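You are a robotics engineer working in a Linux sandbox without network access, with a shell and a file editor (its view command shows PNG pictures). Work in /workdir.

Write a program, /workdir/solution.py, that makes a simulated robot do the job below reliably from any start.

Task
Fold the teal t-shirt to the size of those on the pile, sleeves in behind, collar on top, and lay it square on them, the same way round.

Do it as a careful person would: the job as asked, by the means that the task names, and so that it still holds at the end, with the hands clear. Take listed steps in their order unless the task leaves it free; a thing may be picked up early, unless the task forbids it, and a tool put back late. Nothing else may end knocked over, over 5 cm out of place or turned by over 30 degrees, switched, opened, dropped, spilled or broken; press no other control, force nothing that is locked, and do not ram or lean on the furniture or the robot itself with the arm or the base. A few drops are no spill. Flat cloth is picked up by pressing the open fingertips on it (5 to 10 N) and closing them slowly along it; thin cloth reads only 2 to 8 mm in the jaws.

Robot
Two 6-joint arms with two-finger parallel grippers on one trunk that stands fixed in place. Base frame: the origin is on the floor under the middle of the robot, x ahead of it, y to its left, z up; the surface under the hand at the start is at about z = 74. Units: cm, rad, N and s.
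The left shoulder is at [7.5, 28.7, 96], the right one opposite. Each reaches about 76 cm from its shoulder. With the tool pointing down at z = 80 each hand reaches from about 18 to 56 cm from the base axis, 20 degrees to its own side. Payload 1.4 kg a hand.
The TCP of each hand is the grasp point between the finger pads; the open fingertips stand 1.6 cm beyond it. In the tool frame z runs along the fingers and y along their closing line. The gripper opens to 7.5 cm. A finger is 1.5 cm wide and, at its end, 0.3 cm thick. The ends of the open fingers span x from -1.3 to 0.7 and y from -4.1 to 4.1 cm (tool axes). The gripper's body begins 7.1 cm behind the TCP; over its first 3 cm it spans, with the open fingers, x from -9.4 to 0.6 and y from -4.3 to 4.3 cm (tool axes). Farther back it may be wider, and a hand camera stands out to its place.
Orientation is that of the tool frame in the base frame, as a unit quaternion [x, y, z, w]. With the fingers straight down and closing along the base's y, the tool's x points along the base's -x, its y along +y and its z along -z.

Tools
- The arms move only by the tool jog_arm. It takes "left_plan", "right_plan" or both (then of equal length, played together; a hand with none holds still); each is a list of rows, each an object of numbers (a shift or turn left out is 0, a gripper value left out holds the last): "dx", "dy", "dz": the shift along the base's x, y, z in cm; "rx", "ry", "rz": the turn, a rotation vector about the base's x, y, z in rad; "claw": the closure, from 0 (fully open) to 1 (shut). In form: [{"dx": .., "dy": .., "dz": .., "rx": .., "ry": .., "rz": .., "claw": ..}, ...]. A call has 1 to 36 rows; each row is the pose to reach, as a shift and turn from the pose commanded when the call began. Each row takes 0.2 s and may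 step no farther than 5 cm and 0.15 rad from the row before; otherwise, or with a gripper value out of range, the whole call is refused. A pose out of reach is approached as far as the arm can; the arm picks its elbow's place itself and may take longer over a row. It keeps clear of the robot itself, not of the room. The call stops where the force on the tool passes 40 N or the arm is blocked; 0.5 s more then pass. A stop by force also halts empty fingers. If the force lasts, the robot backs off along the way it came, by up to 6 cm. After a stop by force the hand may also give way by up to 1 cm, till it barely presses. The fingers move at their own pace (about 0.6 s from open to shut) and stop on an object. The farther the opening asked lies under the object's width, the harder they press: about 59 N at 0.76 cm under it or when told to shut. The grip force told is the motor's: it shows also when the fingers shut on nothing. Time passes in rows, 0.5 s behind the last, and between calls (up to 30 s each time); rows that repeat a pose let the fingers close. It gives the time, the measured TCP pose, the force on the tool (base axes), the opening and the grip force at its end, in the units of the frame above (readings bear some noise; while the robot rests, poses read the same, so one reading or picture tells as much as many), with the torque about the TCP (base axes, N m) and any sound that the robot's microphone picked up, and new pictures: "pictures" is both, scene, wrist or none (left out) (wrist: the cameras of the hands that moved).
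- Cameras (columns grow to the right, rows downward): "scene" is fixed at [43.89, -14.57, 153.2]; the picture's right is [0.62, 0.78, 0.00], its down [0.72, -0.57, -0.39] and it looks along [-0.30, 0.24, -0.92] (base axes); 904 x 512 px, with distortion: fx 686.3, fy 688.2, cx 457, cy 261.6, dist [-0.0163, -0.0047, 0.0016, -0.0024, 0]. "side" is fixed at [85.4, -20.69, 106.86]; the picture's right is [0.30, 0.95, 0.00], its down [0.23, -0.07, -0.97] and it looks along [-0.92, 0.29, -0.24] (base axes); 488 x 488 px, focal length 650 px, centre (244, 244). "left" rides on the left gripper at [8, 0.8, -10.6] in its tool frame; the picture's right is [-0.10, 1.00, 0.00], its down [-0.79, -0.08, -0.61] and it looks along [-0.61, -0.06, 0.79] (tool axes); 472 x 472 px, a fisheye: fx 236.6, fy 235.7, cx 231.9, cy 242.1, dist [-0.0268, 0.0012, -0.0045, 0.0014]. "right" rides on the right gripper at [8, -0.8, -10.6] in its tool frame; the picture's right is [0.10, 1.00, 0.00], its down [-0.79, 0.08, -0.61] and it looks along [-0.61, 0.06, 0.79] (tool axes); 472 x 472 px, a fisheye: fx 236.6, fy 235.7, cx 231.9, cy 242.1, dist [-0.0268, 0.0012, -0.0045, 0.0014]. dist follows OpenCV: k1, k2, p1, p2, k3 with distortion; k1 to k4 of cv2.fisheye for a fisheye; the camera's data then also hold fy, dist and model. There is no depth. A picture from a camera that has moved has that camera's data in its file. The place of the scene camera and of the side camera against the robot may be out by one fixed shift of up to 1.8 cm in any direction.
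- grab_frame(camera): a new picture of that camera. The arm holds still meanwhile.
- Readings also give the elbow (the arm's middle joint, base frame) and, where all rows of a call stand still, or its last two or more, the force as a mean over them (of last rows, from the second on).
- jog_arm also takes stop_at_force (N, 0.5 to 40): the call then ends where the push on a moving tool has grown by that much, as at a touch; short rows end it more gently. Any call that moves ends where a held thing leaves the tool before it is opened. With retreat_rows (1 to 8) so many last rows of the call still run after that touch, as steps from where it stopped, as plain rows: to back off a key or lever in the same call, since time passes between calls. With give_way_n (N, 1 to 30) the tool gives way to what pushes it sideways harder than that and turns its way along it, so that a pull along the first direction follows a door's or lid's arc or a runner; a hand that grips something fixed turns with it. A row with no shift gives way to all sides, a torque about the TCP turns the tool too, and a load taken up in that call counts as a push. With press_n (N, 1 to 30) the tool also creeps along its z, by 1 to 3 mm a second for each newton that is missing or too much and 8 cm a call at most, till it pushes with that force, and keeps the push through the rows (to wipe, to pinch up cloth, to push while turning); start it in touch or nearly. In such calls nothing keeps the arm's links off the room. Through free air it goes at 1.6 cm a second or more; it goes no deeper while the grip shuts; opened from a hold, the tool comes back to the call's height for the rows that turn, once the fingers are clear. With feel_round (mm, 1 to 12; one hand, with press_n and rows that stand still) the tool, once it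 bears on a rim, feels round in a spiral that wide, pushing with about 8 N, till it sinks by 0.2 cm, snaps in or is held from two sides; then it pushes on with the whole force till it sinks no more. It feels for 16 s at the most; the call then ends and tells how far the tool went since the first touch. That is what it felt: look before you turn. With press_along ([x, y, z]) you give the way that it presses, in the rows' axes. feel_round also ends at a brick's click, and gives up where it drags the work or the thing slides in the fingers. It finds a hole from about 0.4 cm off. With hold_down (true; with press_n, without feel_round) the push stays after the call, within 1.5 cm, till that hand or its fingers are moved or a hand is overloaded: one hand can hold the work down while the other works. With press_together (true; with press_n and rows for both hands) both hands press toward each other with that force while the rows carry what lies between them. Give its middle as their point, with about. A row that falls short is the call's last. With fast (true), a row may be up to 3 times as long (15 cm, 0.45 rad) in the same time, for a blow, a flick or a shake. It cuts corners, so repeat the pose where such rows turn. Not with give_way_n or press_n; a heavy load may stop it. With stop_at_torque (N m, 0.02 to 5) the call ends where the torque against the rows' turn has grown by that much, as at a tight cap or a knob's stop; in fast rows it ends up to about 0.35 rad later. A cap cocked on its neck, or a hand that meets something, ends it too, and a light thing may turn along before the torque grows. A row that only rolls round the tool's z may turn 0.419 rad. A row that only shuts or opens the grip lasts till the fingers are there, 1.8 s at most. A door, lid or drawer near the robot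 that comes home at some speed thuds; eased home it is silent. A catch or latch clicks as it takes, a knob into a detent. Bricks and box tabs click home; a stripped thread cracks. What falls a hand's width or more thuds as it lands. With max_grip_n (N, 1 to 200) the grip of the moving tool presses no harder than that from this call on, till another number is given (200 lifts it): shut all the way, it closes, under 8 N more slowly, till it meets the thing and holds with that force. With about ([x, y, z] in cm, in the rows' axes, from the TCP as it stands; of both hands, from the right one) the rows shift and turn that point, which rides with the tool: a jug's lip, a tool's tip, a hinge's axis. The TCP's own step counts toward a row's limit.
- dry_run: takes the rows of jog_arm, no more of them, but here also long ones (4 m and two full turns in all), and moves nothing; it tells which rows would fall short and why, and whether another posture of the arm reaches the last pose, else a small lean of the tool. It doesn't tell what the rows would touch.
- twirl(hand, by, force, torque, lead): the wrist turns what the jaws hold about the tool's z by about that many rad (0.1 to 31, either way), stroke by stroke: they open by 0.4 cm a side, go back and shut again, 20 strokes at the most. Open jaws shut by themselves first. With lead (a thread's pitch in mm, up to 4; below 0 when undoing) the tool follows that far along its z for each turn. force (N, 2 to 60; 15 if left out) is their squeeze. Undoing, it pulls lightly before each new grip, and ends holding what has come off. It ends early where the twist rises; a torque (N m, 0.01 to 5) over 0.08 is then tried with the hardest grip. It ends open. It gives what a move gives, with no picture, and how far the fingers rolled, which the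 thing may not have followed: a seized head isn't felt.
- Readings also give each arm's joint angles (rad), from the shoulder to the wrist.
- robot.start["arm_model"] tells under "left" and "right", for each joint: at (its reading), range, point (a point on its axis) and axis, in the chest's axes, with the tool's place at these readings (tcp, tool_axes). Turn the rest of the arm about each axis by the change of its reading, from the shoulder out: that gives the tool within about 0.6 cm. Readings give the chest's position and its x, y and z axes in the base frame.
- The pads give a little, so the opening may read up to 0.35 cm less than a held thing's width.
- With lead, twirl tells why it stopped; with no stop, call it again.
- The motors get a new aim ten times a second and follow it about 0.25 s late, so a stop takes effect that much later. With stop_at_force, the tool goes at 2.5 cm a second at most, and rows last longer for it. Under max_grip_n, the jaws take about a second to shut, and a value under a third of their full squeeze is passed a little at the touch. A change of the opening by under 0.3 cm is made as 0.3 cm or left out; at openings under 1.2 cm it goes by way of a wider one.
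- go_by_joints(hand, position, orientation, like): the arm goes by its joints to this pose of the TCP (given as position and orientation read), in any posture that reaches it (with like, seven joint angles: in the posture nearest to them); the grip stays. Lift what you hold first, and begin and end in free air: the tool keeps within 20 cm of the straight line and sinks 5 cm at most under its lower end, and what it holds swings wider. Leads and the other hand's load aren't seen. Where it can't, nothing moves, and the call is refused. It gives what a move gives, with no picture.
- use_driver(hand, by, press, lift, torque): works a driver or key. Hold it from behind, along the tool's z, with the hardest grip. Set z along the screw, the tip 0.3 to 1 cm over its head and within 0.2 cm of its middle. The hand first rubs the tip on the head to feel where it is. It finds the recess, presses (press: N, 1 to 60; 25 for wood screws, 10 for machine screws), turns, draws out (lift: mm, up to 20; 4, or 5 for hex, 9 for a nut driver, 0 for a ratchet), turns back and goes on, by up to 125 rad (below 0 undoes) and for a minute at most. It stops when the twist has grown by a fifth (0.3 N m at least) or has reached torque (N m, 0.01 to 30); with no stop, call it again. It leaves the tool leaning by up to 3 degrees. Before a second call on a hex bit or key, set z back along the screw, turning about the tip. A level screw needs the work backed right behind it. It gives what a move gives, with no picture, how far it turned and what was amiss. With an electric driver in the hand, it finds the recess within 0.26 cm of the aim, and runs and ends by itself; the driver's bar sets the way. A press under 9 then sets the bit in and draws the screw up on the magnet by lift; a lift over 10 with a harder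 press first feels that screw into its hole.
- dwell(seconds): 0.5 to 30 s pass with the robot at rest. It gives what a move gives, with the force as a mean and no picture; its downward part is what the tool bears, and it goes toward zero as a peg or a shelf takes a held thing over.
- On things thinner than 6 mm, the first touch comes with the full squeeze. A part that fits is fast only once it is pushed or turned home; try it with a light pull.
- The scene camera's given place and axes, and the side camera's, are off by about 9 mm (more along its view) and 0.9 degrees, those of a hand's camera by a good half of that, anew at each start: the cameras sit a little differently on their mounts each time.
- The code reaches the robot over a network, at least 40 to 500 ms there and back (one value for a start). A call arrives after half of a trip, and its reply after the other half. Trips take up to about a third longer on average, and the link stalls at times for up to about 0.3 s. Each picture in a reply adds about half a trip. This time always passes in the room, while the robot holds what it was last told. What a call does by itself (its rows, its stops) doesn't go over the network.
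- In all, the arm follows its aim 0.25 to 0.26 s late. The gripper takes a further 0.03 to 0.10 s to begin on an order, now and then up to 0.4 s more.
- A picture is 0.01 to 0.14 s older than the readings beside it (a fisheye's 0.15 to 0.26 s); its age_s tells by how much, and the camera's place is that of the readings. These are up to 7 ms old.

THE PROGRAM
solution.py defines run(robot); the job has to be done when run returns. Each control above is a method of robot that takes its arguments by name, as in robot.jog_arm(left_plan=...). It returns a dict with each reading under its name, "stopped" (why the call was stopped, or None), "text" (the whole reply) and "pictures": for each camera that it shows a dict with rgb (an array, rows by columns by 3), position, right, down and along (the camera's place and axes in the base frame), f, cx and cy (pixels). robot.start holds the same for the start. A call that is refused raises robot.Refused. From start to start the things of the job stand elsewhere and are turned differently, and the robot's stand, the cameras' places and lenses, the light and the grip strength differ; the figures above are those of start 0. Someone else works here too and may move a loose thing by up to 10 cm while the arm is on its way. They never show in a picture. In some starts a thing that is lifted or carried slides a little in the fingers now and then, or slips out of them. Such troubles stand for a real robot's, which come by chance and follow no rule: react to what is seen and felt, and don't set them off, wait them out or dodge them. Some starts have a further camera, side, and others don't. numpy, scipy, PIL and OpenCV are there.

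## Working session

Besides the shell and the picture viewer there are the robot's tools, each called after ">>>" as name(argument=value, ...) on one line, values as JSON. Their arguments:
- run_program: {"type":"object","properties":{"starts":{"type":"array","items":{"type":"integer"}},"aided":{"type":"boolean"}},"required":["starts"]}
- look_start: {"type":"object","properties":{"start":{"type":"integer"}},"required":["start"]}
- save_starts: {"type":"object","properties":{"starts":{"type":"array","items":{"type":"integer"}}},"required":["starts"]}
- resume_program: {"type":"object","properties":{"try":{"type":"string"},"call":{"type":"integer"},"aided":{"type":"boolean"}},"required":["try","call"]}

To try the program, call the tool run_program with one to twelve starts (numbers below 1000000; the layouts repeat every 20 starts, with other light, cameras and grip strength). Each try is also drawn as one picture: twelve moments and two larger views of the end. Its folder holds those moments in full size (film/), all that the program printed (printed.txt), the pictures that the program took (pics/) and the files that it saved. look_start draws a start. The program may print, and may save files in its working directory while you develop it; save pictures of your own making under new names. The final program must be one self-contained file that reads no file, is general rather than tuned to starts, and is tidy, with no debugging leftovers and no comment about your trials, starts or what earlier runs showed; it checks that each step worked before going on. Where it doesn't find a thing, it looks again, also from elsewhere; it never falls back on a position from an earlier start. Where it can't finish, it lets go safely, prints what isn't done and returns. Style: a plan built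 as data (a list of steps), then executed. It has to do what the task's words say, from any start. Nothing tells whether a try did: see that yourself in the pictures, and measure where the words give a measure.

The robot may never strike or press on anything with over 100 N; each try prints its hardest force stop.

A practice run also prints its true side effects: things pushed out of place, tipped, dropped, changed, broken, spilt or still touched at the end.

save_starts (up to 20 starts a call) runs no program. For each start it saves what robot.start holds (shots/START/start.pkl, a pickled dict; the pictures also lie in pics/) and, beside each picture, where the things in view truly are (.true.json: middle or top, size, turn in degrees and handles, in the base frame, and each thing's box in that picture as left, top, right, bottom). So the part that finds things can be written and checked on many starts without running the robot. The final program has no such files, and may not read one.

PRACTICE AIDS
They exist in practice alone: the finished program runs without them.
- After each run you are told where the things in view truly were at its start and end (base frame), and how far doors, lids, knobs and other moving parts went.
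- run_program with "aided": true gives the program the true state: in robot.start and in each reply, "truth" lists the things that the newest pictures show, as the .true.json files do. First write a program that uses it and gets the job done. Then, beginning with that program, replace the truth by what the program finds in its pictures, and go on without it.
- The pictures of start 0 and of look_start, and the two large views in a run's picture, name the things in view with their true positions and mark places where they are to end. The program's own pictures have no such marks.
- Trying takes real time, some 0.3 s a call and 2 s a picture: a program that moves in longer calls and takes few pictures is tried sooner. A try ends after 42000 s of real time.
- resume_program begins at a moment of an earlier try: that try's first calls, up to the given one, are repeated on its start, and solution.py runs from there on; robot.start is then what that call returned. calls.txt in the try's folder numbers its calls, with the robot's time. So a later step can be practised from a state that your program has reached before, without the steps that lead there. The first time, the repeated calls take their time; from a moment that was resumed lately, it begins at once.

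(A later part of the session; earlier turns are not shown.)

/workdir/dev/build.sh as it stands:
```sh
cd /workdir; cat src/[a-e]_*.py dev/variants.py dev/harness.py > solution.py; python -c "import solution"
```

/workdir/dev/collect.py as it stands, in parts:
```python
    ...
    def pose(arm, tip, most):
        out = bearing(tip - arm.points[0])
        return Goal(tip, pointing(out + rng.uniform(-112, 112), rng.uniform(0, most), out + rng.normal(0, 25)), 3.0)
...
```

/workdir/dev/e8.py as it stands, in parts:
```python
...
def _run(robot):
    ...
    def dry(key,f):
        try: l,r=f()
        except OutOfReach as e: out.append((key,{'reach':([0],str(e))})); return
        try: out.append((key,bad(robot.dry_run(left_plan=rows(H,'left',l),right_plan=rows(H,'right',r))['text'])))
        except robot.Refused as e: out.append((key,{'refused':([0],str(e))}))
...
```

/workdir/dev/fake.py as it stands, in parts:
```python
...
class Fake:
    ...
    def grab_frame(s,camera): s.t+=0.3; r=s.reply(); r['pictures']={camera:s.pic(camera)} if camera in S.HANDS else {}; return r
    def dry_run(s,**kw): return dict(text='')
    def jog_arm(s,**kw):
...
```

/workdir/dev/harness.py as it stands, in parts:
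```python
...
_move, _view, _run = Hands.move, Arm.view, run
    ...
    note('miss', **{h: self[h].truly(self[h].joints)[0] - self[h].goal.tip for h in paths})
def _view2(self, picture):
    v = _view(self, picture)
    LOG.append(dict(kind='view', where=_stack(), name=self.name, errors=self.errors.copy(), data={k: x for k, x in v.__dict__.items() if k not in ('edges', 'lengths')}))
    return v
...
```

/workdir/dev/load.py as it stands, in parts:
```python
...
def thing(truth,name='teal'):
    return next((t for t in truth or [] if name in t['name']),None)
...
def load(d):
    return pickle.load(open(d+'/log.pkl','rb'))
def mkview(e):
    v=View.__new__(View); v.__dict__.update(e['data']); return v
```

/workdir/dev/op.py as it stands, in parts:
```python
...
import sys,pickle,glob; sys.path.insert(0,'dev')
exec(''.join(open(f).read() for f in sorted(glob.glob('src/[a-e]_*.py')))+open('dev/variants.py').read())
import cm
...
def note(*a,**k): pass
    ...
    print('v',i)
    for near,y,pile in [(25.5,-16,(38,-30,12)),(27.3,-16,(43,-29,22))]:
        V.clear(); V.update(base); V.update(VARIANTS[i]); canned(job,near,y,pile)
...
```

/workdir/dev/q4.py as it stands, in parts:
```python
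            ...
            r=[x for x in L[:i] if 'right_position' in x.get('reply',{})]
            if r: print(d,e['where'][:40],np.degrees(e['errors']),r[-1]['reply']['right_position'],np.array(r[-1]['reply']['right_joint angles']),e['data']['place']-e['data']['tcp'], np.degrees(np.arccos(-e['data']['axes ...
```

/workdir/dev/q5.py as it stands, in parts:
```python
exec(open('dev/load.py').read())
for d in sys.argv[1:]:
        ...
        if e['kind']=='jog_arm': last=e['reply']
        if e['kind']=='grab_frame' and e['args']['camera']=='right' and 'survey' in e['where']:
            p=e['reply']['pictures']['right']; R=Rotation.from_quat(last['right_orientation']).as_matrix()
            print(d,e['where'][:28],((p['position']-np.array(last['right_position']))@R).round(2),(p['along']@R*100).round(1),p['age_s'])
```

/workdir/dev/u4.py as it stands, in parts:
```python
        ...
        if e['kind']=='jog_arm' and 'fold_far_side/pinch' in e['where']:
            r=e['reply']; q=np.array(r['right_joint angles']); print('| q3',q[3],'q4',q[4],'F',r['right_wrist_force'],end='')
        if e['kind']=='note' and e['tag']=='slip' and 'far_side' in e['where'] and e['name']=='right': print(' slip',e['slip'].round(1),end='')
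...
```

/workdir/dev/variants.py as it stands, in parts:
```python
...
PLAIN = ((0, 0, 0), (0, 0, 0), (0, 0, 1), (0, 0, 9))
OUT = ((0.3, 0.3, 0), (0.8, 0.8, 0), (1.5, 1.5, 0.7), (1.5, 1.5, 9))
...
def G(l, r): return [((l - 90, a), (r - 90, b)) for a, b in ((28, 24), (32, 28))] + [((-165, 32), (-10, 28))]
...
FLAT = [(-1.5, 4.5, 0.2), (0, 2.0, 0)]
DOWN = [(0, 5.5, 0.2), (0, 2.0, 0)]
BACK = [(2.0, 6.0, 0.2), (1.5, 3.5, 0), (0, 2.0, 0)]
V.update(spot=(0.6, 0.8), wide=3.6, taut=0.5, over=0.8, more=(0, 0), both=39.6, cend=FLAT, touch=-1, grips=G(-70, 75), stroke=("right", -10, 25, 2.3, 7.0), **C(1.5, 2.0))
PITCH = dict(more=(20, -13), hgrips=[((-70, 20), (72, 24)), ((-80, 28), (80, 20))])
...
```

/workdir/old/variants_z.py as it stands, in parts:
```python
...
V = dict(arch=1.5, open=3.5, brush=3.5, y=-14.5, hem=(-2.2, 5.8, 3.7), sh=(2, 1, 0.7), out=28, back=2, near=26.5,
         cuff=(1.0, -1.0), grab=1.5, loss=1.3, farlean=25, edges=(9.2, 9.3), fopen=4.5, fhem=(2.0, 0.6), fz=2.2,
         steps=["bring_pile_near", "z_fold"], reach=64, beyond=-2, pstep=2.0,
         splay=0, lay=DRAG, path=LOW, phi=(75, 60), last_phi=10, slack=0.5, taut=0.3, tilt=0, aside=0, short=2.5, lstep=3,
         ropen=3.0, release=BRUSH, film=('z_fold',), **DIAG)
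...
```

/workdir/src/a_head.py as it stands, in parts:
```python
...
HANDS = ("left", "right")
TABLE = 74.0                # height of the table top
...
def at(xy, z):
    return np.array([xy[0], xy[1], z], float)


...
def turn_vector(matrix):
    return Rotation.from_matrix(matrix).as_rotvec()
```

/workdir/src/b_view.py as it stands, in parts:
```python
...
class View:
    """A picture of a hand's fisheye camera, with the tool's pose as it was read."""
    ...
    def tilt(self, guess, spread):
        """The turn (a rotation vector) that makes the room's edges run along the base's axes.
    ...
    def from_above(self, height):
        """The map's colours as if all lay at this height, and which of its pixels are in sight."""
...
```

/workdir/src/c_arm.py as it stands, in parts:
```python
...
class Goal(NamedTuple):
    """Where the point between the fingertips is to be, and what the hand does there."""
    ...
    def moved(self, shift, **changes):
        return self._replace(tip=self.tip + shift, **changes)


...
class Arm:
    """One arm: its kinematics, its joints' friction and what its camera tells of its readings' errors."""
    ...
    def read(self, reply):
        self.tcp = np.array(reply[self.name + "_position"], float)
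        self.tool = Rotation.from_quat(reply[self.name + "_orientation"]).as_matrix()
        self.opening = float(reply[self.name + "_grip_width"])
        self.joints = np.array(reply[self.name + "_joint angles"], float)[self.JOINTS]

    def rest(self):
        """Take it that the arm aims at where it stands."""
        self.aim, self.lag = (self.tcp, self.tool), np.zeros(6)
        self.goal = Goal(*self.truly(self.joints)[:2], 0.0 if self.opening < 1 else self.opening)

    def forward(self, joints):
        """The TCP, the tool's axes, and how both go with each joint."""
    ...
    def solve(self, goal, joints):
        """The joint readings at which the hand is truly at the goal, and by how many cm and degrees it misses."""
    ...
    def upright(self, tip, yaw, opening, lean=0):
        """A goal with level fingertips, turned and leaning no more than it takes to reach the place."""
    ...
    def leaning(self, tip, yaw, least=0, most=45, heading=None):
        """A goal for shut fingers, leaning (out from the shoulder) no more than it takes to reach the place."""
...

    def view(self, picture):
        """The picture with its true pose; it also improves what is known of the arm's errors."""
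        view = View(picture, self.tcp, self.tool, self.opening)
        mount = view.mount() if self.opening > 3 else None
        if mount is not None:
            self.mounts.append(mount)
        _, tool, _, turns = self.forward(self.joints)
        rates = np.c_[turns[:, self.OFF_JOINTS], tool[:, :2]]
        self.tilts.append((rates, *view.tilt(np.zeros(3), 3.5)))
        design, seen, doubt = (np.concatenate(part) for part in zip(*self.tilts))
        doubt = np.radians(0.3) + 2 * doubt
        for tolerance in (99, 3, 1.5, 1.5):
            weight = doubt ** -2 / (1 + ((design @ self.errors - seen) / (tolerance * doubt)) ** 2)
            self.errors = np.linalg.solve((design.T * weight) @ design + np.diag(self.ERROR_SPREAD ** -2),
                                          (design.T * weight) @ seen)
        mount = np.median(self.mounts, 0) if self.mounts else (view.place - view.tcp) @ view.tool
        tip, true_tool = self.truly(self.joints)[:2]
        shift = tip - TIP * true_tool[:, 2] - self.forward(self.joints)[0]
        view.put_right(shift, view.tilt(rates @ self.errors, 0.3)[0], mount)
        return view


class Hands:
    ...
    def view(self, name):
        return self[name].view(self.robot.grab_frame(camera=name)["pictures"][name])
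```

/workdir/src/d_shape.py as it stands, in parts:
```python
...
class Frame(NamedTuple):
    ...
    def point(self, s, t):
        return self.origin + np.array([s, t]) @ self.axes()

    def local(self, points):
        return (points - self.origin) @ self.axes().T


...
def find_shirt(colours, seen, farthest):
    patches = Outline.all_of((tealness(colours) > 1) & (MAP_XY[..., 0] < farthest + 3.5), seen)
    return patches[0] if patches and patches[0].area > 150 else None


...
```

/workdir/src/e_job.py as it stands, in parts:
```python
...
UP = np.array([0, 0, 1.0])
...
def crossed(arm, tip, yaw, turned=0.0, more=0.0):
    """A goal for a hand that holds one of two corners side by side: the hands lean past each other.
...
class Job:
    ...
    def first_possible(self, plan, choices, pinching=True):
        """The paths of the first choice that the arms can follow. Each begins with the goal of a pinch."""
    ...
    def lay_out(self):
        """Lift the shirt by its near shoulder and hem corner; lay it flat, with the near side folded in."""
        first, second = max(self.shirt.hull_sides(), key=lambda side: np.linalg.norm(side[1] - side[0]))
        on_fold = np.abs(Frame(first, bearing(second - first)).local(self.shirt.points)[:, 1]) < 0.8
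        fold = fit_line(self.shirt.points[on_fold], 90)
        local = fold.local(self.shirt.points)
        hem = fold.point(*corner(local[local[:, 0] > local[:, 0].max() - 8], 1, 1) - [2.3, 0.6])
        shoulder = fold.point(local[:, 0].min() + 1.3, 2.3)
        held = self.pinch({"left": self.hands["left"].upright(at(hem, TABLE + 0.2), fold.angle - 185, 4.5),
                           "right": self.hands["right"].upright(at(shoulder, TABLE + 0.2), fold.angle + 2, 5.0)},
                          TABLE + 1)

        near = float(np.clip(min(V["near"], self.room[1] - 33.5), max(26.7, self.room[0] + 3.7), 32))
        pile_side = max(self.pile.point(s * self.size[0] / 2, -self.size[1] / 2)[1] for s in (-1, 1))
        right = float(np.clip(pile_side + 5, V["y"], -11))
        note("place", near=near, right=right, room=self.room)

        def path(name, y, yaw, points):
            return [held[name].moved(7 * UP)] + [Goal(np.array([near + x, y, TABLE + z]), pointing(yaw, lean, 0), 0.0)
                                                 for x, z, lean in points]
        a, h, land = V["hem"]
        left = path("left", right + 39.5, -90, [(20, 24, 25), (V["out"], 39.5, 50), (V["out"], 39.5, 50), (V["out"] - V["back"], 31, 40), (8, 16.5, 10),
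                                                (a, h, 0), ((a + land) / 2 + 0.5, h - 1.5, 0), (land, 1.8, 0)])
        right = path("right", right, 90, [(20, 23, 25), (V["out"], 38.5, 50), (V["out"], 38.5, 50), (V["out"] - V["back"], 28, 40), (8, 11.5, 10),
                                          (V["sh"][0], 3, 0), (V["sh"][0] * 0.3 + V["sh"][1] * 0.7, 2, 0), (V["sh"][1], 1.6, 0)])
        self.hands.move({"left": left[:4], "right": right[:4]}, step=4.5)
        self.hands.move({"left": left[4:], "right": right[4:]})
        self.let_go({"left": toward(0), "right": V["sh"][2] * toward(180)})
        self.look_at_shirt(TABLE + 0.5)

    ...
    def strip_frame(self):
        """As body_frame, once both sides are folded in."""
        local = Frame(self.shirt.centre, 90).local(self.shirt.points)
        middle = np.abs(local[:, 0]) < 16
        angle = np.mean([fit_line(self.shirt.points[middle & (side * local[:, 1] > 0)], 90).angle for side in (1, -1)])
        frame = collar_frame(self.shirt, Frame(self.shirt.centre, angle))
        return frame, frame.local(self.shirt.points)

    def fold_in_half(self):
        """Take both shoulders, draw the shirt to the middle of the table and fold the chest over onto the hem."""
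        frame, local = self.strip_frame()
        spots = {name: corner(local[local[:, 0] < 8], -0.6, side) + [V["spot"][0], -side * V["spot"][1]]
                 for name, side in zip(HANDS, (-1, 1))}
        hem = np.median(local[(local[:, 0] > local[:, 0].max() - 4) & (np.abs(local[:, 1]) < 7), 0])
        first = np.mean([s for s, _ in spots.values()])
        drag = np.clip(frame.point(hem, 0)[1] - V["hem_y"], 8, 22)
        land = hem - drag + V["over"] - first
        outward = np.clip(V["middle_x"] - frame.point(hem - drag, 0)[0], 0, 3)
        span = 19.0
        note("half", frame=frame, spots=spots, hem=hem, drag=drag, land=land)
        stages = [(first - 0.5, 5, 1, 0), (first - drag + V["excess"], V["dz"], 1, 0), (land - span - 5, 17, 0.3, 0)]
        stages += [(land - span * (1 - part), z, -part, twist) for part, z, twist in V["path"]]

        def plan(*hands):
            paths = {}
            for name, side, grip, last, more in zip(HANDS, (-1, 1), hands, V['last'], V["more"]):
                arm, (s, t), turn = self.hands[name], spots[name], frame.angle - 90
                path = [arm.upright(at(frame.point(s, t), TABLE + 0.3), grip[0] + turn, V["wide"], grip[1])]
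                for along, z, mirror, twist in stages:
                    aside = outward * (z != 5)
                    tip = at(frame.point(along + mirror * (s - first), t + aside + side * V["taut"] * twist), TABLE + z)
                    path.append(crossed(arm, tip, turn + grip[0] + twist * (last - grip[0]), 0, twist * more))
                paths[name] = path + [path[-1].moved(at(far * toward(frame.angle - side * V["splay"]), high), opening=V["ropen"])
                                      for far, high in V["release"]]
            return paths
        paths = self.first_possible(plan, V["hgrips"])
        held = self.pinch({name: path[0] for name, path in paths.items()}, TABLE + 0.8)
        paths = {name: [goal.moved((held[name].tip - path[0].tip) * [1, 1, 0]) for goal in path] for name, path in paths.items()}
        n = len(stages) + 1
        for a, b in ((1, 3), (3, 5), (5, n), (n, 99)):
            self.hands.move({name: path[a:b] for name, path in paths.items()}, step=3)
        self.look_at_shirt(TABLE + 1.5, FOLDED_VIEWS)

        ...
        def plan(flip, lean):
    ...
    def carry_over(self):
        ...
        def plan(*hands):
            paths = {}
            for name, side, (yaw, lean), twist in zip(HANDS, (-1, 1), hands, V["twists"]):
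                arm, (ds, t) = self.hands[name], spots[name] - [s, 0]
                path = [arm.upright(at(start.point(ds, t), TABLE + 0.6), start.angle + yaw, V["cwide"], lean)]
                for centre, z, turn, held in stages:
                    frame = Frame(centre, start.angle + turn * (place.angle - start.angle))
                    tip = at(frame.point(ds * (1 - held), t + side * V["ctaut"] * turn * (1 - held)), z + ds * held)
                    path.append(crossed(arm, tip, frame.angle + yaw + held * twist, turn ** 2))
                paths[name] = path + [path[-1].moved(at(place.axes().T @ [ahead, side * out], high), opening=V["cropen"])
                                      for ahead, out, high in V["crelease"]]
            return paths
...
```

View /workdir/view/s.jpg

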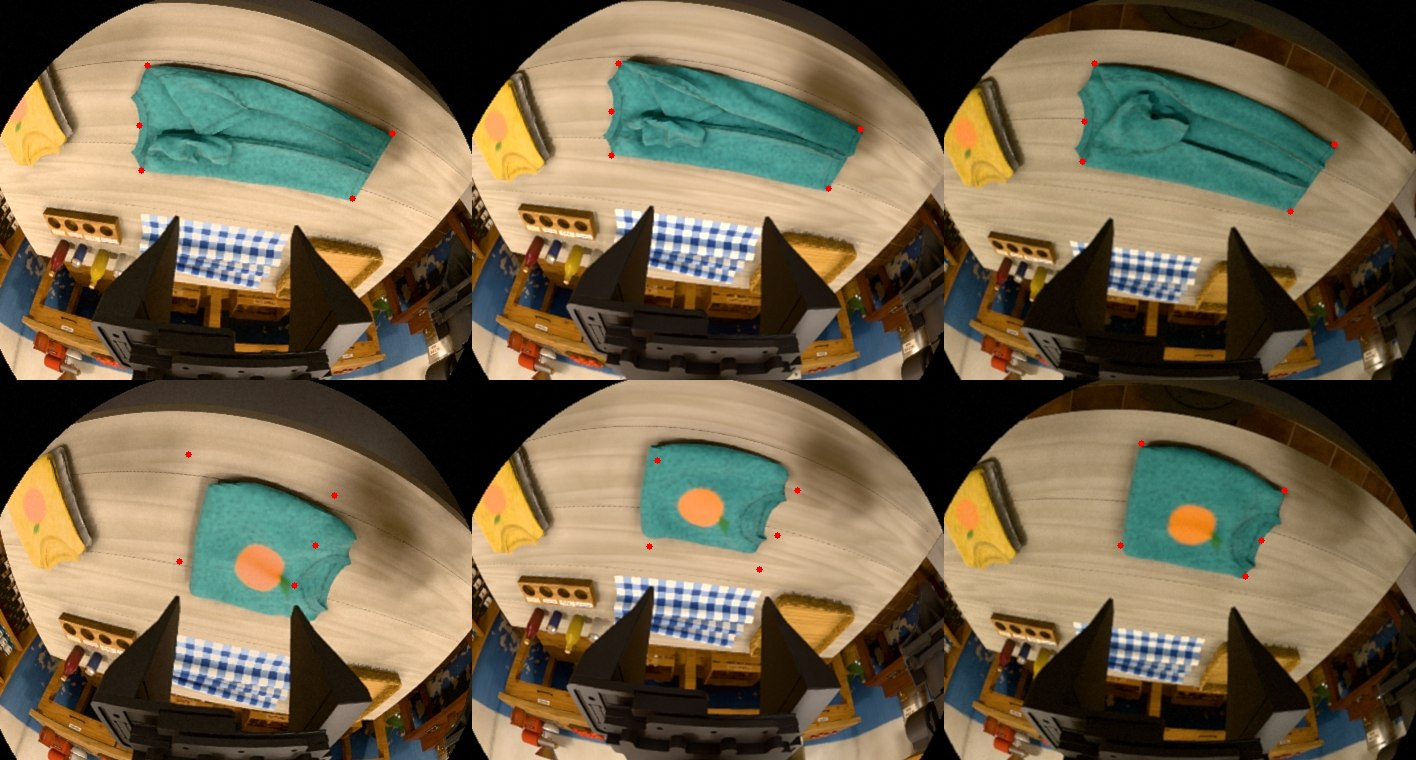

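```bash
cd /workdir; cat > dev/q6.py <<'E'
exec(open('dev/load.py').read())
for d in sys.argv[1:]:
    L=load(glob.glob('runs/*'+d)[-1]); last=None
    for i,e in enumerate(L):
        if e['kind']=='jog_arm': last=e
        if e['kind']=='grab_frame' and e['args']['camera']=='right' and 'survey' in e['where'] and 'fold' in e['where']:
            r=last['reply']; p=e['reply']['pictures']['right']; R=Rotation.from_quat(r['right_orientation']).as_matrix()
            v=View(p,np.array(r['right_position']),R,7.5); used=L[i+1]['data']
            print(d,e['where'][:22],'t',r['time_s'],'n',len(last['args']['right_plan']),'used',np.degrees(turn_vector(used['axes'].T@v.axes)),'free',*np.degrees(v.tilt(np.zeros(3),3.5)),'wide',np.degrees(v.tilt(np.zeros(3),6)[0]),used['place']-v.place,np.array(r['right_joint angles']).round(2).tolist(), r['right_wrist_force'])
            if 'half' in e['where']: print('   ',r['text'][:150].replace('\n',' '), '|', [round(x,2) for x in last['args']['right_plan'][-1].values()])
E
python3 dev/q6.py 3347 3236 3124; grep "fold_in_half" runs/023_start3347/log.txt | cut -c1-230 | tail -8;  grep -A1 "fold_in_half/look" runs/023_start3347/log.txt | grep miss
```

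```text
3347 fold_far_side/look_at_ t 45.1 n 16 used [ 2.3 -4.4 -2.1] free [ 2.3 -4.7 -2. ] [0.2 0.2 0.2] wide [ 2.3 -4.7 -2. ] [-1.6  1.  -0.4] [0.8, 0.48, 0.0, 1.12, 1.45, 1.68, 0.65] [-3.1, -3.1, -0.8]
3347 fold_in_half/look_at_s t 65.7 n 11 used [ 1.8 -4.3 -2.7] free [-2.   0.6 -2.3] [0.2 0.2 0.2] wide [-2.   0.6 -2.3] [-1.4  1.3 -0.2] [0.79, 0.47, 0.0, 1.16, 1.44, 1.68, 0.66] [0.2, 0.7, -0.8]
    time_s: 65.7 left_position: [32.96, 36.06, 94.63] left_orientation: [0.29, 0.954, -0.014, 0.071] left_wrist_force: [-4.0, -0.6, -2.2] left_ft_torque:  | [-14.17, -11.49, 12.57, -0.42, -0.01, -0.36, 0.0]
3347 fold_in_half/look_at_s t 67.2 n 3 used [ 1.9 -4.6 -2.2] free [ 2.3 -5.  -2.2] [0.2 0.2 0.2] wide [ 2.3 -5.  -2.2] [-1.5  1.1 -0.4] [0.71, 0.19, 0.0, 1.44, 1.48, 1.65, 0.67] [0.9, 0.9, -0.1]
    time_s: 67.2 left_position: [33.3, 36.24, 94.62] left_orientation: [0.286, 0.955, -0.008, 0.076] left_wrist_force: [-2.9, 0.0, -0.7] left_ft_torque: [ | [-4.33, -6.58, 1.96, 0.02, 0.08, -0.1, 0.0]
3236 fold_far_side/look_at_ t 50.2 n 15 used [-3.2  1.9  0. ] free [-3.3  1.8  0.2] [0.2 0.2 0.2] wide [-3.4  1.8  0.2] [ 0.2 -1.2  1. ] [0.86, 0.4, 0.0, 1.2, 1.32, 1.71, 0.75] [-2.1, -3.1, -3.1]
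3236 fold_in_half/look_at_s t 74.0 n 10 used [-2.4  1.8 -0.5] free [-0.5 -0.7 -0.5] [0.2 0.2 0.2] wide [-0.5 -0.7 -0.5] [ 0.2 -1.   0.9] [0.86, 0.39, 0.0, 1.19, 1.34, 1.72, 0.76] [2.9, 2.7, 1.3]
    time_s: 74.0 left_position: [32.75, 36.09, 94.68] left_orientation: [0.268, 0.962, -0.01, 0.056] left_wrist_force: [-2.9, -1.0, -1.9] left_ft_torque:  | [-13.63, -10.65, 14.73, -0.25, -0.08, -0.37, 0.0]
3124 fold_far_side/look_at_ t 51.0 n 15 used [-1.5 -0.9  0. ] free [-1.7 -1.2  0.1] [0.2 0.2 0.1] wide [-1.7 -2.2 -0.1] [-0.5  0.2 -0.4] [0.84, 0.43, 0.0, 1.18, 1.37, 1.7, 0.73] [-2.7, -3.3, -2.9]
3124 fold_in_half/look_at_s t 75.9 n 12 used [-1.3 -0.7 -0.2] free [-1.4 -0.7 -0.2] [0.2 0.2 0.1] wide [-1.4 -0.7 -0.2] [-0.4  0.3 -0.4] [0.83, 0.43, 0.0, 1.18, 1.37, 1.7, 0.73] [1.3, -1.2, -1.4]
    time_s: 75.9 left_position: [32.58, 36.33, 94.59] left_orientation: [0.222, 0.973, -0.004, 0.066] left_wrist_force: [-3.0, -1.3, -1.1] left_ft_torque: | [-13.77, -9.94, 12.65, -0.19, 0.16, -1.14, 0.0]
31 jog_arm fold_in_half/move/jog t=55.9 real=1211 stop=None | l n=10 p=[27.46, -24.93, 92.89] F=[-0.8, 4.5, -0.2] w=0.34 g=58.0 | r n=10 p=[45.01, -26.57, 90.44] F=[-1.4, 0.4, -0.7] w=0.27 g=58.2
32 jog_arm fold_in_half/move/jog t=57.9 real=1300 stop=None | l n=6 p=[27.03, -9.69, 93.62] F=[2.3, -3.2, -0.3] w=0.34 g=57.9 | r n=6 p=[44.48, -10.67, 91.54] F=[-4.4, -1.0, -0.5] w=0.27 g=58.1
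33 jog_arm fold_in_half/move/jog t=60.4 real=1416 stop=None | l n=8 p=[27.82, 4.33, 81.53] F=[0.5, -0.6, 1.8] w=0.31 g=57.9 | r n=8 p=[44.82, 2.11, 80.74] F=[-6.0, -2.9, 0.3] w=0.24 g=58.2
34 jog_arm fold_in_half/move/jog t=62.6 real=1493 stop=None | l n=7 p=[28.03, 10.05, 88.37] F=[-0.8, 0.0, -0.7] w=3.03 g=0.0 | r n=7 p=[45.86, 8.53, 88.99] F=[3.5, 2.1, 2.3] w=2.96 g=0.1
35 jog_arm fold_in_half/look_at_shirt/survey/move/jog t=65.7 real=1505 stop=None | l n=11 p=[32.96, 36.06, 94.63] F=[-4.0, -0.6, -2.2] w=7.48 g=0.0 | r n=11 p=[31.5, -2.95, 99.6] F=[0.2, 0.7, -0.8] w=7.45 g=0.0
36 grab_frame fold_in_half/look_at_shirt/survey/view t=None real=1507 stop=None
37 jog_arm fold_in_half/look_at_shirt/survey/move/jog t=67.2 real=1510 stop=None | l n=3 p=[33.3, 36.24, 94.62] F=[-2.9, 0.0, -0.7] w=7.48 g=0.0 | r n=3 p=[27.29, -9.93, 102.25] F=[0.9, 0.9, -0.1] w=7.45 g=0.1
38 grab_frame fold_in_half/look_at_shirt/survey/view t=None real=1512 stop=None
  # miss {'left': [-0.25, -0.24, -0.14], 'right': [-0.31, -0.51, -0.77]}
  # miss {'left': [0.1, -0.04, -0.18], 'right': [-0.57, -0.59, -0.2]}
```

```bash
cd /workdir; cat > dev/q7.py <<'E'
exec(open('dev/load.py').read())
start=pickle.load(open('runs/021_start2700/data.pkl','rb'))[0]; arms={h:Arm(h,start) for h in HANDS}
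out=[]
for d in sorted(glob.glob('runs/02[23]_*')):
    L=load(d); J=[]; rows=[]
    for i,e in enumerate(L):
        if e['kind']=='jog_arm': J.append(e)
        if e['kind']=='grab_frame' and J:
            h=e['args']['camera']; r=J[-1]['reply']; p=e['reply']['pictures'][h]; R=Rotation.from_quat(r[h+'_orientation']).as_matrix()
            v=View(p,np.array(r[h+'_position']),R,r[h+'_grip_width']); used=L[i+1]['data']
            t,s=v.tilt(np.zeros(3),3.5); q=np.array(r[h+'_joint angles'])[Arm.JOINTS]; q0=np.array(J[-2]['reply'][h+'_joint angles'])[Arm.JOINTS] if len(J)>1 else q
            _,tool,_,turns=arms[h].forward(q); err=[x for x in L if x['kind']=='view' and x['name']==h][-1]['errors']
            res=t-np.c_[turns[:,Arm.OFF_JOINTS],tool[:,:2]]@err
            out.append(dict(d=d[-4:],h=h,where=e['where'],res=np.degrees(np.linalg.solve(turns[:,3:],res)),s=np.degrees(s).max(),err=np.degrees(err),q=q,dq=q-q0,moved=np.degrees(np.linalg.norm((p['along']@R)-[-0.609,0.06*(1 if h=='right' else -1),0.791]))))
pickle.dump(out,open('/tmp/q7.pkl','wb'))
print(len(out))
for o in out:
    if np.linalg.norm(o['res'])>2.0: print(o['d'],o['h'][0],o['where'][:30],'res',o['res'],'s%.1f'%o['s'],'err',o['err'][1:4],'dq',o['dq'].round(2).tolist(),'mv %.1f'%o['moved'])
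E
python3 dev/q7.py
```

```text
403
3124 r fold_far_side/pinch/view res [-0.4  0.9  1.8] s0.2 err [0.5 1.3 0. ] dq [-0.59, 0.81, -0.36, -0.74, -0.71, -1.37] mv 0.4
3236 r fold_in_half/look_at_shirt/sur res [-3.6  0.3 -0. ] s0.2 err [3.4 0.6 0.2] dq [0.13, -0.79, 0.82, 0.17, 0.36, 0.42] mv 0.4
3260 r fold_far_side/pinch/view res [-0.8  0.7  2. ] s0.3 err [ 4.6 -0.9  0.4] dq [-0.63, 0.84, -0.41, -0.63, -0.83, -1.63] mv 0.4
3347 r fold_in_half/look_at_shirt/sur res [ 6.5 -0.6 -0.2] s0.2 err [-4.5  2.   2.4] dq [0.13, -0.68, 0.7, 0.27, 0.42, 0.41] mv 0.9
```

```bash
cd /workdir; cat > dev/q8.py <<'E'
exec(open('dev/load.py').read())
start=pickle.load(open('runs/021_start2700/data.pkl','rb'))[0]; arms={h:Arm(h,start) for h in HANDS}
for d in sorted(glob.glob('runs/023_*')):
    L=load(d)
    for h in HANDS:
        err=[x for x in L if x['kind']=='view' and x['name']==h][-1]['errors']; o=''
        for e in L:
            if e['kind']=='jog_arm' and h in (e['reply'].get('pictures') or {}):
                r=e['reply']; p=r['pictures'][h]; R=Rotation.from_quat(r[h+'_orientation']).as_matrix()
                v=View(p,np.array(r[h+'_position']),R,r[h+'_grip_width']); t,s=v.tilt(np.zeros(3),3.5); q=np.array(r[h+'_joint angles'])[Arm.JOINTS]
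                _,tool,_,turns=arms[h].forward(q); res=np.degrees(np.linalg.solve(turns[:,3:],t-np.c_[turns[:,Arm.OFF_JOINTS],tool[:,:2]]@err))
                o+=' %s%+.0f%+.0f%+.0f%s'%(e['where'][0],*res,'?' if np.degrees(s).max()>0.6 else '')
        print(d[-4:],h[0],np.degrees(err[1:4]),o.replace('+0','.').replace('-0','.'))
E
python3 dev/q8.py
```

```text
3124 l [ 3.7 -0.3 -3.8]  f.+1-1 f.+1. f+1+2+1 f-1.. c+1.. c+1.+1 c+2.-1 c+1.-1 c+1.-1
3124 r [0.5 1.3 0. ]  f-1.. f+1.-1 f+2+2-1 f+2.. c+1.-1 c-1-1-1 c.-1. c-1-1. c-1-1.
3149 l [-3.6  0.3 -2. ]  f+1+1-1 f... f... f... c..+1 c+1.. c... c+1.. c+2..
3149 r [ 1.   0.1 -2.5]  f-1-1+1 f... f... f+1.. c+1.-1 c-1-1. c.-1. c-1-1. c-2-1.
3172 l [-0.6 -1.3 -1.7]  f+2+1-1 f-1+2-1 f.+1. f+1+1-1 c.+1. c+1+1+1 c+1+1-1 c+1+2-1 c+1.-1
3172 r [ 2.  -1.4 -0.6]  f-1.. f..-1 f... f+1.. s+1+1+1 s..-1 s... c-1.-1 c-2-1-1 c.-1. c... c-1..
3195 l [-3.7 -0.9  3. ]  f+1.-1 f... f.+1+1 f-2.. c..+1 c..+1 c+1.. c... c+1..
3195 r [-0.6 -0.4  0.9]  f... f..-1 f+1.. f+1.. c..-1 c-1-1. c+1-1. c-1-1-1 c.-1.
3202 l [-0.1  0.4 -1.7]  f+2+1-1 f.+1. f.+2. f-2.. c.+1+1 c+1+1+1 c+1+1-1 c+1+1-1 c+1.-1
3202 r [ 2.7  0.6 -0.5]  f-1.+1 f..-1 f+1+1-4 f... c-1+1-1 c-1-2-1 c-1-1. c.-1. c-1-1+1
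3236 l [1.9 0.3 1.2]  f+2.-1 f.+1. f+1+2-1 f... c.+1+1 c+1+1+1 c+1+1-1 c.+1-1 c+1.-1
3236 r [3.4 0.6 0.2]  f... f..-1 f..-2 f+3.. c..-1 c-1-1-1 c+1-1. c-1-1. c-1-1.
3258 l [ 0.1 -0.6  1. ]  f+2+1-1 f-1.. f+1+3. f-1.. c-1+1. c+1+1+1 c+1+1-1 c.+1. c+2.-1
3258 r [ 1.4 -0.  -1.8]  f-1.+1 f..-1 f+1+1-1 f-1+1. c..-1 c-1-2-1 c.-2. c.-1. c-1-2.
3260 l [ 0.8 -0.2  2.6]  f.+1-1 f.+1. f.+1. f... c-1+1. c+1.. c+1+1. c+1.. c+1..
3260 r [ 4.6 -0.9  0.4]  f-1.. f..-1 f... f+1+1. c..-1 c-1-1. c..-2 c-1-1-2 c-1-1-1
3293 l [ 2.   3.9 -1. ] 
3293 r [ 1.3 -1.4 -4.3] 
3319 l [-0.9 -0.1 -0.2]  f.+1-1 f+1+1-1 f+1+3. f-1.. c+1.. c..+1 c+1.-1 c+1.-1 c.+1-1
3319 r [1.1 0.9 1. ]  f-2.+1 f..-1 f..+1 f... c..-1 c-1-1-1 c.-1-1 c-1-1. c-3-1.
3330 l [-2.   1.4 -0.2]  f+1+1-1 f.+1. f.+2. f-1.. c..-1 c+1.+1 c+1.. c+1.+1 c+1-1-1
3330 r [ 1.1 -0.4  3.3]  f... f+1.-1 f+1+1-4 f+2+1+1 c..-3 c-1-2-1 c.-1-1 c-1-1+1 c.-1.
3347 l [3.6 1.7 3.5]  f+1.-1 f+1+1-1 f+1+2-1 f+1.-1
3347 r [-4.5  2.   2.4]  f... f+1.-1 f+1+1-5 f+1.-1
```

```bash
cd /workdir; grep -n "WIDE\|FLAP" old/variants_z.py | head -8; cat > dev/q9.py <<'E'
exec(open('dev/load.py').read())
# strip widths from the truth corners after the far fold
for run in sys.argv[1:]:
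  for d in sorted(glob.glob(f'runs/{run}_*'),key=lambda d:int(d.split('start')[-1])):
    L=load(d); I=[i for i,e in enumerate(L) if e['kind']=='view' and 'fold_far_side' in e['where'] and 'survey' in e['where']]
    if not I: continue
    v=mkview(L[I[0]]); o=find_shirt(*v.from_above(74.6),99); j=Job.__new__(Job); j.shirt=o; F,loc=j.strip_frame()
    ed=[(np.median(loc[(abs(loc[:,0]-s)<1.5)&(loc[:,1]<-3),1]),np.median(loc[(abs(loc[:,0]-s)<1.5)&(loc[:,1]>3),1])) for s in (7,15,23,31,39)]
    t=thing(L[I[0]-1]['reply']['truth']); h=F.local(np.array(t['own_corners'])[:2,:2]); V=L[0]
    print(d[-4:],V['hem'],V['edges'],'ang %.0f'%F.angle,'near',np.array(ed)[:,0],'far',np.array(ed)[:,1],'corners t',h[:,1],'z',[c[2] for c in t['own_corners'][:2]],'top',t['top_z'])
E
python3 dev/q9.py 019 023
```

```text
14:FLAP = dict(lefts=lefts(G45, G55, G75), rights=rights(55, 75), spots=((2.2, 0.9), (1.5, 0.9)), wide=4.0, gather=1.3)
20:WIDE = dict(hem=(-2.2, 6.8, 5.7))
23:            dict(FLAP),
24:            dict(WIDE, lay=CRUSH, release=RISE),
25:            dict(CROSS, **WIDE, lay=DRAG2, phi=(88, 75), release=RISE, ropen=2.0),
26:            dict(FLAP, **WIDE, lay=DRAG2, phi=(60, 45), path=LOWER, splay=-20),
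27:            dict(WIDE, slack=2.0, taut=0.8, sh=(2, 1, -0.5), ropen=2.0),
29:            dict(WIDE, phi=(88, 45), slack=0, taut=1.0, last_phi=-15, path=LOWER, release=RISE),
2404 [-2.2, 5.8, 3.7] [9.2, 9.3] ang 86 near [-10.6 -10.3 -10.3  -9.9  -9.6] far [8.3 7.8 7.3 7.4 7.3] corners t [-4.3  0.2] z [75.3, 75.3] top 76.8
2429 [-2.2, 5.8, 3.7] [9.2, 9.3] ang 87 near [-10.1  -9.5  -9.5  -8.9  -8.6] far [9.9 9.4 9.5 9.  8.6] corners t [-2.9  2.4] z [75.4, 76.0] top 77.5
2456 [-2.2, 5.8, 3.7] [9.2, 9.3] ang 89 near [-9.6 -9.2 -9.  -8.5 -8.4] far [8.9 8.6 8.2 7.9 8.1] corners t [-3.1  0.6] z [75.5, 75.7] top 78.0
2472 [-2.2, 6.8, 5.7] [9.2, 9.3] ang 89 near [-10.3  -9.8  -9.7  -8.7  -8.4] far [8.7 8.2 7.8 7.3 6.9] corners t [-1.8 -0.1] z [75.2, 75.8] top 78.1
2498 [-2.2, 6.8, 5.7] [9.2, 9.3] ang 86 near [-10.3  -9.7  -9.5  -8.9  -8.4] far [8.3 7.7 6.9 7.  6.7] corners t [-2.8 -1.6] z [76.2, 76.7] top 77.0
2515 [-2.2, 6.8, 5.7] [9.2, 9.3] ang 87 near [-10.3  -9.7  -9.3  -8.7  -8.2] far [8.7 8.2 7.5 7.1 6.9] corners t [-1.8  1.6] z [75.8, 76.5] top 77.6
2522 [-2.2, 6.8, 5.7] [9.2, 9.3] ang 85 near [-9.1 -8.9 -8.8 -8.3 -8.1] far [9.3 8.9 8.6 8.4 8. ] corners t [-1.2  1.5] z [75.6, 76.0] top 77.2
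2554 [-2.2, 5.8, 3.7] [9.2, 9.3] ang 87 near [-10.5 -10.  -10.1  -9.7  -9.5] far [8.8 8.7 8.4 8.  8. ] corners t [-4.3  1.3] z [75.5, 75.8] top 77.0
2565 [-2.2, 6.8, 5.7] [9.2, 9.3] ang 86 near [-10.   -9.6  -9.5  -9.2  -8.6] far [9.6 9.3 8.9 8.7 8.1] corners t [-2.   2.3] z [76.2, 76.1] top 77.0
2599 [-2.2, 6.8, 5.7] [9.2, 9.3] ang 86 near [-10.4 -10.  -10.   -9.5  -9. ] far [8.8 8.6 8.4 7.9 7.7] corners t [-2.6  1.3] z [75.5, 75.7] top 77.4
2600 [-2.2, 5.8, 3.7] [9.2, 9.3] ang 86 near [-10.   -9.8  -9.8  -9.3  -9.3] far [8.8 8.8 8.6 8.2 8.3] corners t [-4.  2.] z [75.6, 75.8] top 76.8
2633 [-2.2, 6.8, 5.7] [9.2, 9.3] ang 86 near [-9.5 -9.  -9.1 -8.4 -8.3] far [9.6 9.3 8.8 8.6 8.1] corners t [-1.7  1.5] z [75.5, 75.4] top 77.3
3124 [-2.2, 5.8, 3.7] [9.2, 9.3] ang 86 near [-10.2 -10.  -10.   -9.8  -9.2] far [8.6 8.5 8.3 8.2 8. ] corners t [-4.   0.3] z [75.7, 75.3] top 77.8
3149 [-2.2, 5.8, 3.7] [9.2, 9.3] ang 86 near [-10.5 -10.3 -10.2  -9.8  -9.6] far [9.  8.8 8.6 8.3 8. ] corners t [-4.   1.7] z [75.4, 75.9] top 77.1
3172 [-2.2, 5.8, 3.7] [9.2, 9.3] ang 88 near [-10.1  -9.7  -9.8  -9.1  -9.1] far [8.5 8.2 7.9 7.7 7.4] corners t [-3.9 -0.2] z [75.1, 75.5] top 77.9
3195 [-2.2, 5.8, 3.7] [9.2, 9.3] ang 86 near [-10.6 -10.6 -10.5 -10.3  -9.9] far [8.1 8.1 7.9 7.6 7.5] corners t [-4.4  0.5] z [75.3, 75.3] top 77.7
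3202 [-2.2, 5.8, 3.7] [9.2, 9.3] ang 87 near [-10.1  -9.6  -9.7  -9.1  -8.7] far [10.1  9.7  9.3  9.3  8.7] corners t [-3.3  4. ] z [75.4, 76.2] top 77.2
3236 [-2.2, 5.8, 3.7] [9.2, 9.3] ang 89 near [-8.5 -8.3 -8.1 -8.  -7.8] far [8.5 8.5 8.1 8.  7.5] corners t [-2.3 -0.7] z [75.4, 75.9] top 77.8
3258 [-2.2, 5.8, 3.7] [9.2, 9.3] ang 86 near [-10.2 -10.  -10.3  -9.9  -9.7] far [8.1 8.1 7.8 7.8 8.1] corners t [-4.1  2.3] z [75.5, 75.7] top 77.2
3260 [-2.2, 5.8, 3.7] [9.2, 9.3] ang 88 near [-10.6 -10.2 -10.   -9.8  -9.4] far [7.9 7.8 7.5 7.2 6.8] corners t [-3.6 -0.2] z [75.1, 75.6] top 77.2
3293 [-2.2, 5.8, 3.7] [9.2, 9.3] ang 85 near [-10.4 -10.   -8.8  -8.9  -9.3] far [8.9 8.4 8.  7.6 6.7] corners t [-4.2 -1.1] z [75.6, 75.4] top 77.2
3319 [-2.2, 5.8, 3.7] [9.2, 9.3] ang 87 near [-10.2  -9.7  -9.9  -9.3  -9.4] far [8.7 8.3 8.2 8.  7.6] corners t [-4.   1.6] z [75.8, 75.6] top 77.1
3330 [-2.2, 5.8, 3.7] [9.2, 9.3] ang 85 near [-10.5 -10.2 -10.4 -10.1  -9.8] far [8.  7.8 7.5 7.5 7.5] corners t [-4.1 -0. ] z [75.5, 75.3] top 77.3
3347 [-2.2, 5.8, 3.7] [9.2, 9.3] ang 91 near [-10.5  -9.9  -9.8  -9.3  -8.9] far [8.8 8.3 8.2 7.7 7.5] corners t [-3.9 -1. ] z [75.4, 75.9] top 77.9
```

```bash
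cd /workdir; python3 - <<'E'
p='src/c_arm.py'; s=open(p).read()
s=s.replace('''    def view(self, picture):
        """The picture with its true pose; it also improves what is known of the arm's errors."""
        view = View(picture, self.tcp, self.tool, self.opening)
        mount = view.mount() if self.opening > 3 else None
        if mount is not None:
            self.mounts.append(mount)
        _, tool, _, turns = self.forward(self.joints)
        rates = np.c_[turns[:, self.OFF_JOINTS], tool[:, :2]]
        self.tilts.append((rates, *view.tilt(np.zeros(3), 3.5)))
''','''    def view(self, picture, strict=False):
        """The picture with its true pose; it also improves what is known of the arm's errors.

        If strict, gives None where the room's edges do not agree with the pose.
        """
        view = View(picture, self.tcp, self.tool, self.opening)
        mount = view.mount() if self.opening > 3 else None
        if mount is not None:
            self.mounts.append(mount)
        _, tool, _, turns = self.forward(self.joints)
        rates = np.c_[turns[:, self.OFF_JOINTS], tool[:, :2]]
        tilt, doubt = view.tilt(np.zeros(3), 3.5)
        if strict and len(self.tilts) > 1 and (np.abs(tilt - rates @ self.errors) > np.radians(1.6) + 2 * doubt).any():
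            return None
        self.tilts.append((rates, tilt, doubt))
''')
s=s.replace('''        return self[name].view(self.robot.grab_frame(camera=name)["pictures"][name])
''','''        """A picture of that hand's camera, taken when the wrist has come to rest."""
        for strict in (True, True, False):
            view = self[name].view(self.robot.grab_frame(camera=name)["pictures"][name], strict)
            if view:
                return view
            note("retake")
            reply = self.robot.dwell(seconds=0.5)
            for arm in self.arms.values():
                arm.read(reply)
''')
open(p,'w').write(s)
p='dev/harness.py'; s=open(p).read()
s=s.replace('''def _view2(self, picture):
    v = _view(self, picture)
''','''def _view2(self, picture, strict=False):
    v = _view(self, picture, strict)
    if v is None: return v
''')
open(p,'w').write(s)
p='dev/fake.py'; s=open(p).read()
s=s.replace("    def dry_run(","    def dwell(s,seconds): return s.reply()\n    def dry_run(")
open(p,'w').write(s)

p='src/e_job.py'; s=open(p).read()
s=s.replace("self.room[1] - 33.5), max(26.7","self.room[1] - 35), max(26.7")
s=s.replace('''            return [held[name].moved(7 * UP)] + [Goal(np.array([near + x, y,''','''            return [held[name].moved(7 * UP)] + [Goal(np.array([near + x + V["skew"] * np.sign(yaw), y,''')
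s=s.replace('''        outward = np.clip(V["middle_x"] - frame.point(hem - drag, 0)[0], 0, 3)
''','')
s=s.replace('''        def plan(*hands):
            paths = {}
            for name, side, grip, last, more in zip(HANDS, (-1, 1), hands,''','''        def plan(outward, *hands):
            paths = {}
            for name, side, grip, last, more in zip(HANDS, (-1, 1), hands,''')
s=s.replace('''aside = outward * (z != 5)''','''aside = outward * (1 - twist) + V["aside"] * twist''')
s=s.replace('''paths = self.first_possible(plan, V["hgrips"])''','''paths = self.first_possible(plan, [(outward, *grips) for outward in (0, 2, 4) for grips in V["hgrips"]])''')
s=s.replace('''                path = [arm.upright(at(start.point(ds, t), TABLE + 0.6), start.angle + yaw, V["cwide"], lean)]''','''                path = [arm.upright(at(start.point(ds, t), TABLE + 0.6), start.angle + yaw, V["cwide"][side > 0], lean)]''')
s=s.replace('''t + side * V["ctaut"] * turn * (1 - held)), z + ds * held)
                    path.append(crossed(arm, tip, frame.angle + yaw + held * twist, turn ** 2))''','''t + side * (V["ctaut"] + held * V["htaut"])), z + ds * held)
                    goal = crossed(arm, tip, frame.angle + yaw + held * twist, turn ** 2)
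                    if name == "right" and turn == 1:
                        goal = arm.leaning(tip, frame.angle + yaw + held * twist, V["rlean"] * (1 - 0.6 * held), 60, frame.angle)
                    path.append(goal)''')
open(p,'w').write(s)

p='dev/variants.py'; s=open(p).read()
s=s[:s.index('V.update(spot')]
s+='''OUT2 = ((0, 0.5, 0), (0.2, 1.5, 0), (0.5, 2.5, 0.5), (0.5, 2.8, 9))
def C(down, left, right): return dict(cspots=((down, left), (down, right)), cwide=(2 * left + 1.3, 2 * right + 1.5))
V.update(spot=(0.6, 0.8), wide=3.6, taut=0.5, over=0.5, both=39.6, cend=FLAT, touch=-1, grips=G(-70, 75), stroke=("right", -10, 35, 3.0, 7.0), **C(1.0, 2.8, 2.2),
         more=(20, -13), hgrips=[((-70, 20), (72, 24)), ((-85, 28), (80, 20))], skew=1.3, aside=0.5, hem=(-2.4, 5.4, 2.9), edges=(10.2, 9.7),
         ctaut=1.0, htaut=0.5, rlean=32, crelease=OUT2, cropen=3.5, film=('carry_over',))
VARIANTS = [dict(),
            dict(ctaut=0.3, htaut=0.7),
            dict(ctaut=2.0, htaut=0.5),
            dict(grips=G(-55, 55)),
            dict(grips=G(-55, 55), ctaut=1.5, htaut=1.0, cend=DOWN, crelease=OUT, cropen=5.5),
            dict(grips=G(-90, 90), ctaut=1.5),
            dict(C(1.0, 2.2, 1.5), ctaut=1.5),
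            dict(touch=-3.5, ctaut=1.5, crelease=PLAIN),
            dict(cend=BACK, ctaut=1.5, touch=-2),
            dict(C(0, 2.5, 2.0), grips=G(-55, 55), crelease=OUT, cropen=5.5),
            dict(C(0.5, 2.2, 1.5), grips=G(-55, 55), ctaut=1.5, touch=1),
            dict(cend=[(-1.5, 5.5, 0.2), (0, 3.5, 0)], rlean=40, ctaut=1.5)]
'''
open(p,'w').write(s)
E
sed -i "s/for near,y,pile in \[(25.5,-16/for near,y,pile in [(26,-16/" dev/op.py
sh dev/build.sh; python3 dev/op.py fold_in_half 0 3 v;  python3 dev/op.py carry_over all 1 | grep -v "^v"; python3 dev/fake.py 3360 100000 | grep -v "^[0-9]\|# miss\|# sunk\|# dry\|variant\|# held\|# slip" | cut -c1-200 | tail -12
```

```text
v 0
    (0, (-70, 20), (72, 24)) arm 3.7@0 body 4.2@1 4 4 4 6 7 6 6 7 7 7 7 7 7 L [20, 42, 48, 43, 39, 41, 47, 50, 50] R [24, 28, 28, 28, 28, 24, 17, 25, 25]
    (0, (-85, 28), (80, 20)) arm 4.8@0 body 4.1@1 5 4 5 6 8 6 6 7 7 7 7 7 7 L [28, 42, 48, 43, 39, 41, 47, 50, 50] R [20, 28, 28, 28, 28, 24, 17, 25, 25]
    (2, (-70, 20), (72, 24)) arm 3.7@0 body 6.0@0 4 5 5 6 7 7 7 7 7 7 7 7 7 L [20, 42, 48, 44, 39, 41, 48, 50, 50] R [24, 28, 28, 28, 28, 24, 22, 25, 25]
    (0, (-70, 20), (72, 24)) arm 3.9@0 body 5.5@1 4 5 5 6 7 7 7 8 8 8 8 8 8 L [20, 42, 48, 44, 39, 41, 48, 51, 51] R [24, 28, 28, 28, 28, 24, 22, 25, 25]
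    (0, (-85, 28), (80, 20)) arm 4.6@2 body 5.3@1 5 5 5 6 8 8 7 8 8 8 8 8 8 L [28, 42, 48, 44, 39, 41, 48, 51, 51] R [20, 28, 28, 28, 28, 24, 22, 25, 25]
    (2, (-70, 20), (72, 24)) arm 3.9@0 body 7.2@1 4 5 5 6 7 7 7 8 8 8 8 8 8 L [20, 43, 48, 44, 40, 42, 48, 51, 51] R [24, 28, 28, 28, 28, 24, 22, 25, 25]
    ((-160, 28), (-15, 24)) arm 2.4@0 body 4.8@7
    ((-160, 28), (-15, 24)) arm 2.9@0 body 7.4@1
    ((-160, 28), (-15, 24)) arm 2.4@0 body 4.7@7
    ((-160, 28), (-15, 24)) arm 2.9@0 body 8.0@7
    ((-160, 28), (-15, 24)) arm 2.4@0 body 5.2@7
    ((-160, 28), (-15, 24)) arm 2.9@0 body 6.6@1
    ((-145, 28), (-35, 24)) arm 1.9@0 body 4.0@1
    ((-145, 28), (-35, 24)) arm 2.0@0 body 5.2@1
    ((-145, 28), (-35, 24)) arm 1.9@0 body 3.7@1
    ((-145, 28), (-35, 24)) arm 2.0@0 body 4.9@1
    ((-180, 28), (0, 24)) arm 2.1@0 body 5.2@1
    ((-180, 28), (0, 24)) arm 2.9@0 body 6.4@1
    ((-160, 28), (-15, 24)) arm 3.4@0 body 5.3@1
    ((-160, 28), (-15, 24)) arm 3.8@0 body 6.5@1
    ((-160, 28), (-15, 24)) arm 2.4@0 body 3.2@7
    ((-160, 28), (-15, 24)) arm 2.9@0 body 5.6@7
    ((-160, 28), (-15, 24)) arm 2.4@0 body 4.3@7
    ((-160, 28), (-15, 24)) arm 2.9@0 body 6.9@7
    ((-145, 28), (-35, 24)) arm 2.3@0 body 3.7@1
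    ((-145, 28), (-35, 24)) arm 2.3@0 body 5.0@1
    ((-145, 28), (-35, 24)) arm 3.0@0 body 3.1@1
    ((-145, 28), (-35, 24)) arm 2.8@0 body 4.3@1
    ((-160, 28), (-15, 24)) arm 2.4@0 body 5.0@7
    ((-160, 28), (-15, 24)) arm 2.9@0 body 7.0@1
  # flat {'frame': [[35.02, -16.15], 90.08], 'hem': [43.12, 16.54], 'cuff': [9.61, 25.99]}
  # half {'frame': [[34.76, -15.93], 89.86], 'spots': {'left': [2.76, -8.71], 'right': [2.8, 8.69]}, 'hem': 42.93, 'drag': 18.0, 'land': 22.65}
  # chosen {'choice': [0, [-70, 20], [72, 24]]}
  # retake {}
  # retake {}
  # collar {'length': 21.5, 'chest': 12.5}
  # collar {'length': 21.5, 'chest': 15.5}
  # pile {'pile': [[37.74, -30.01], 9.15], 'size': [21.69, 18.0]}
  # handy {'now': [[37.74, -30.01], 9.15], 'bad': 1.25, 'end': [[37.49, -28.02], 5.15], 'then': 0.11}
  # carry {'box': [[34.5, -0.25], 90.0], 'length': 21.5, 'width': 18.5, 'spots': {'left': [6.35, -6.45], 'right': [6.35, 7.05]}, 'pile': [[37.74, -30.01], 9.15]}
  # chosen {'choice': [[-160, 28], [-15, 24]]}
```

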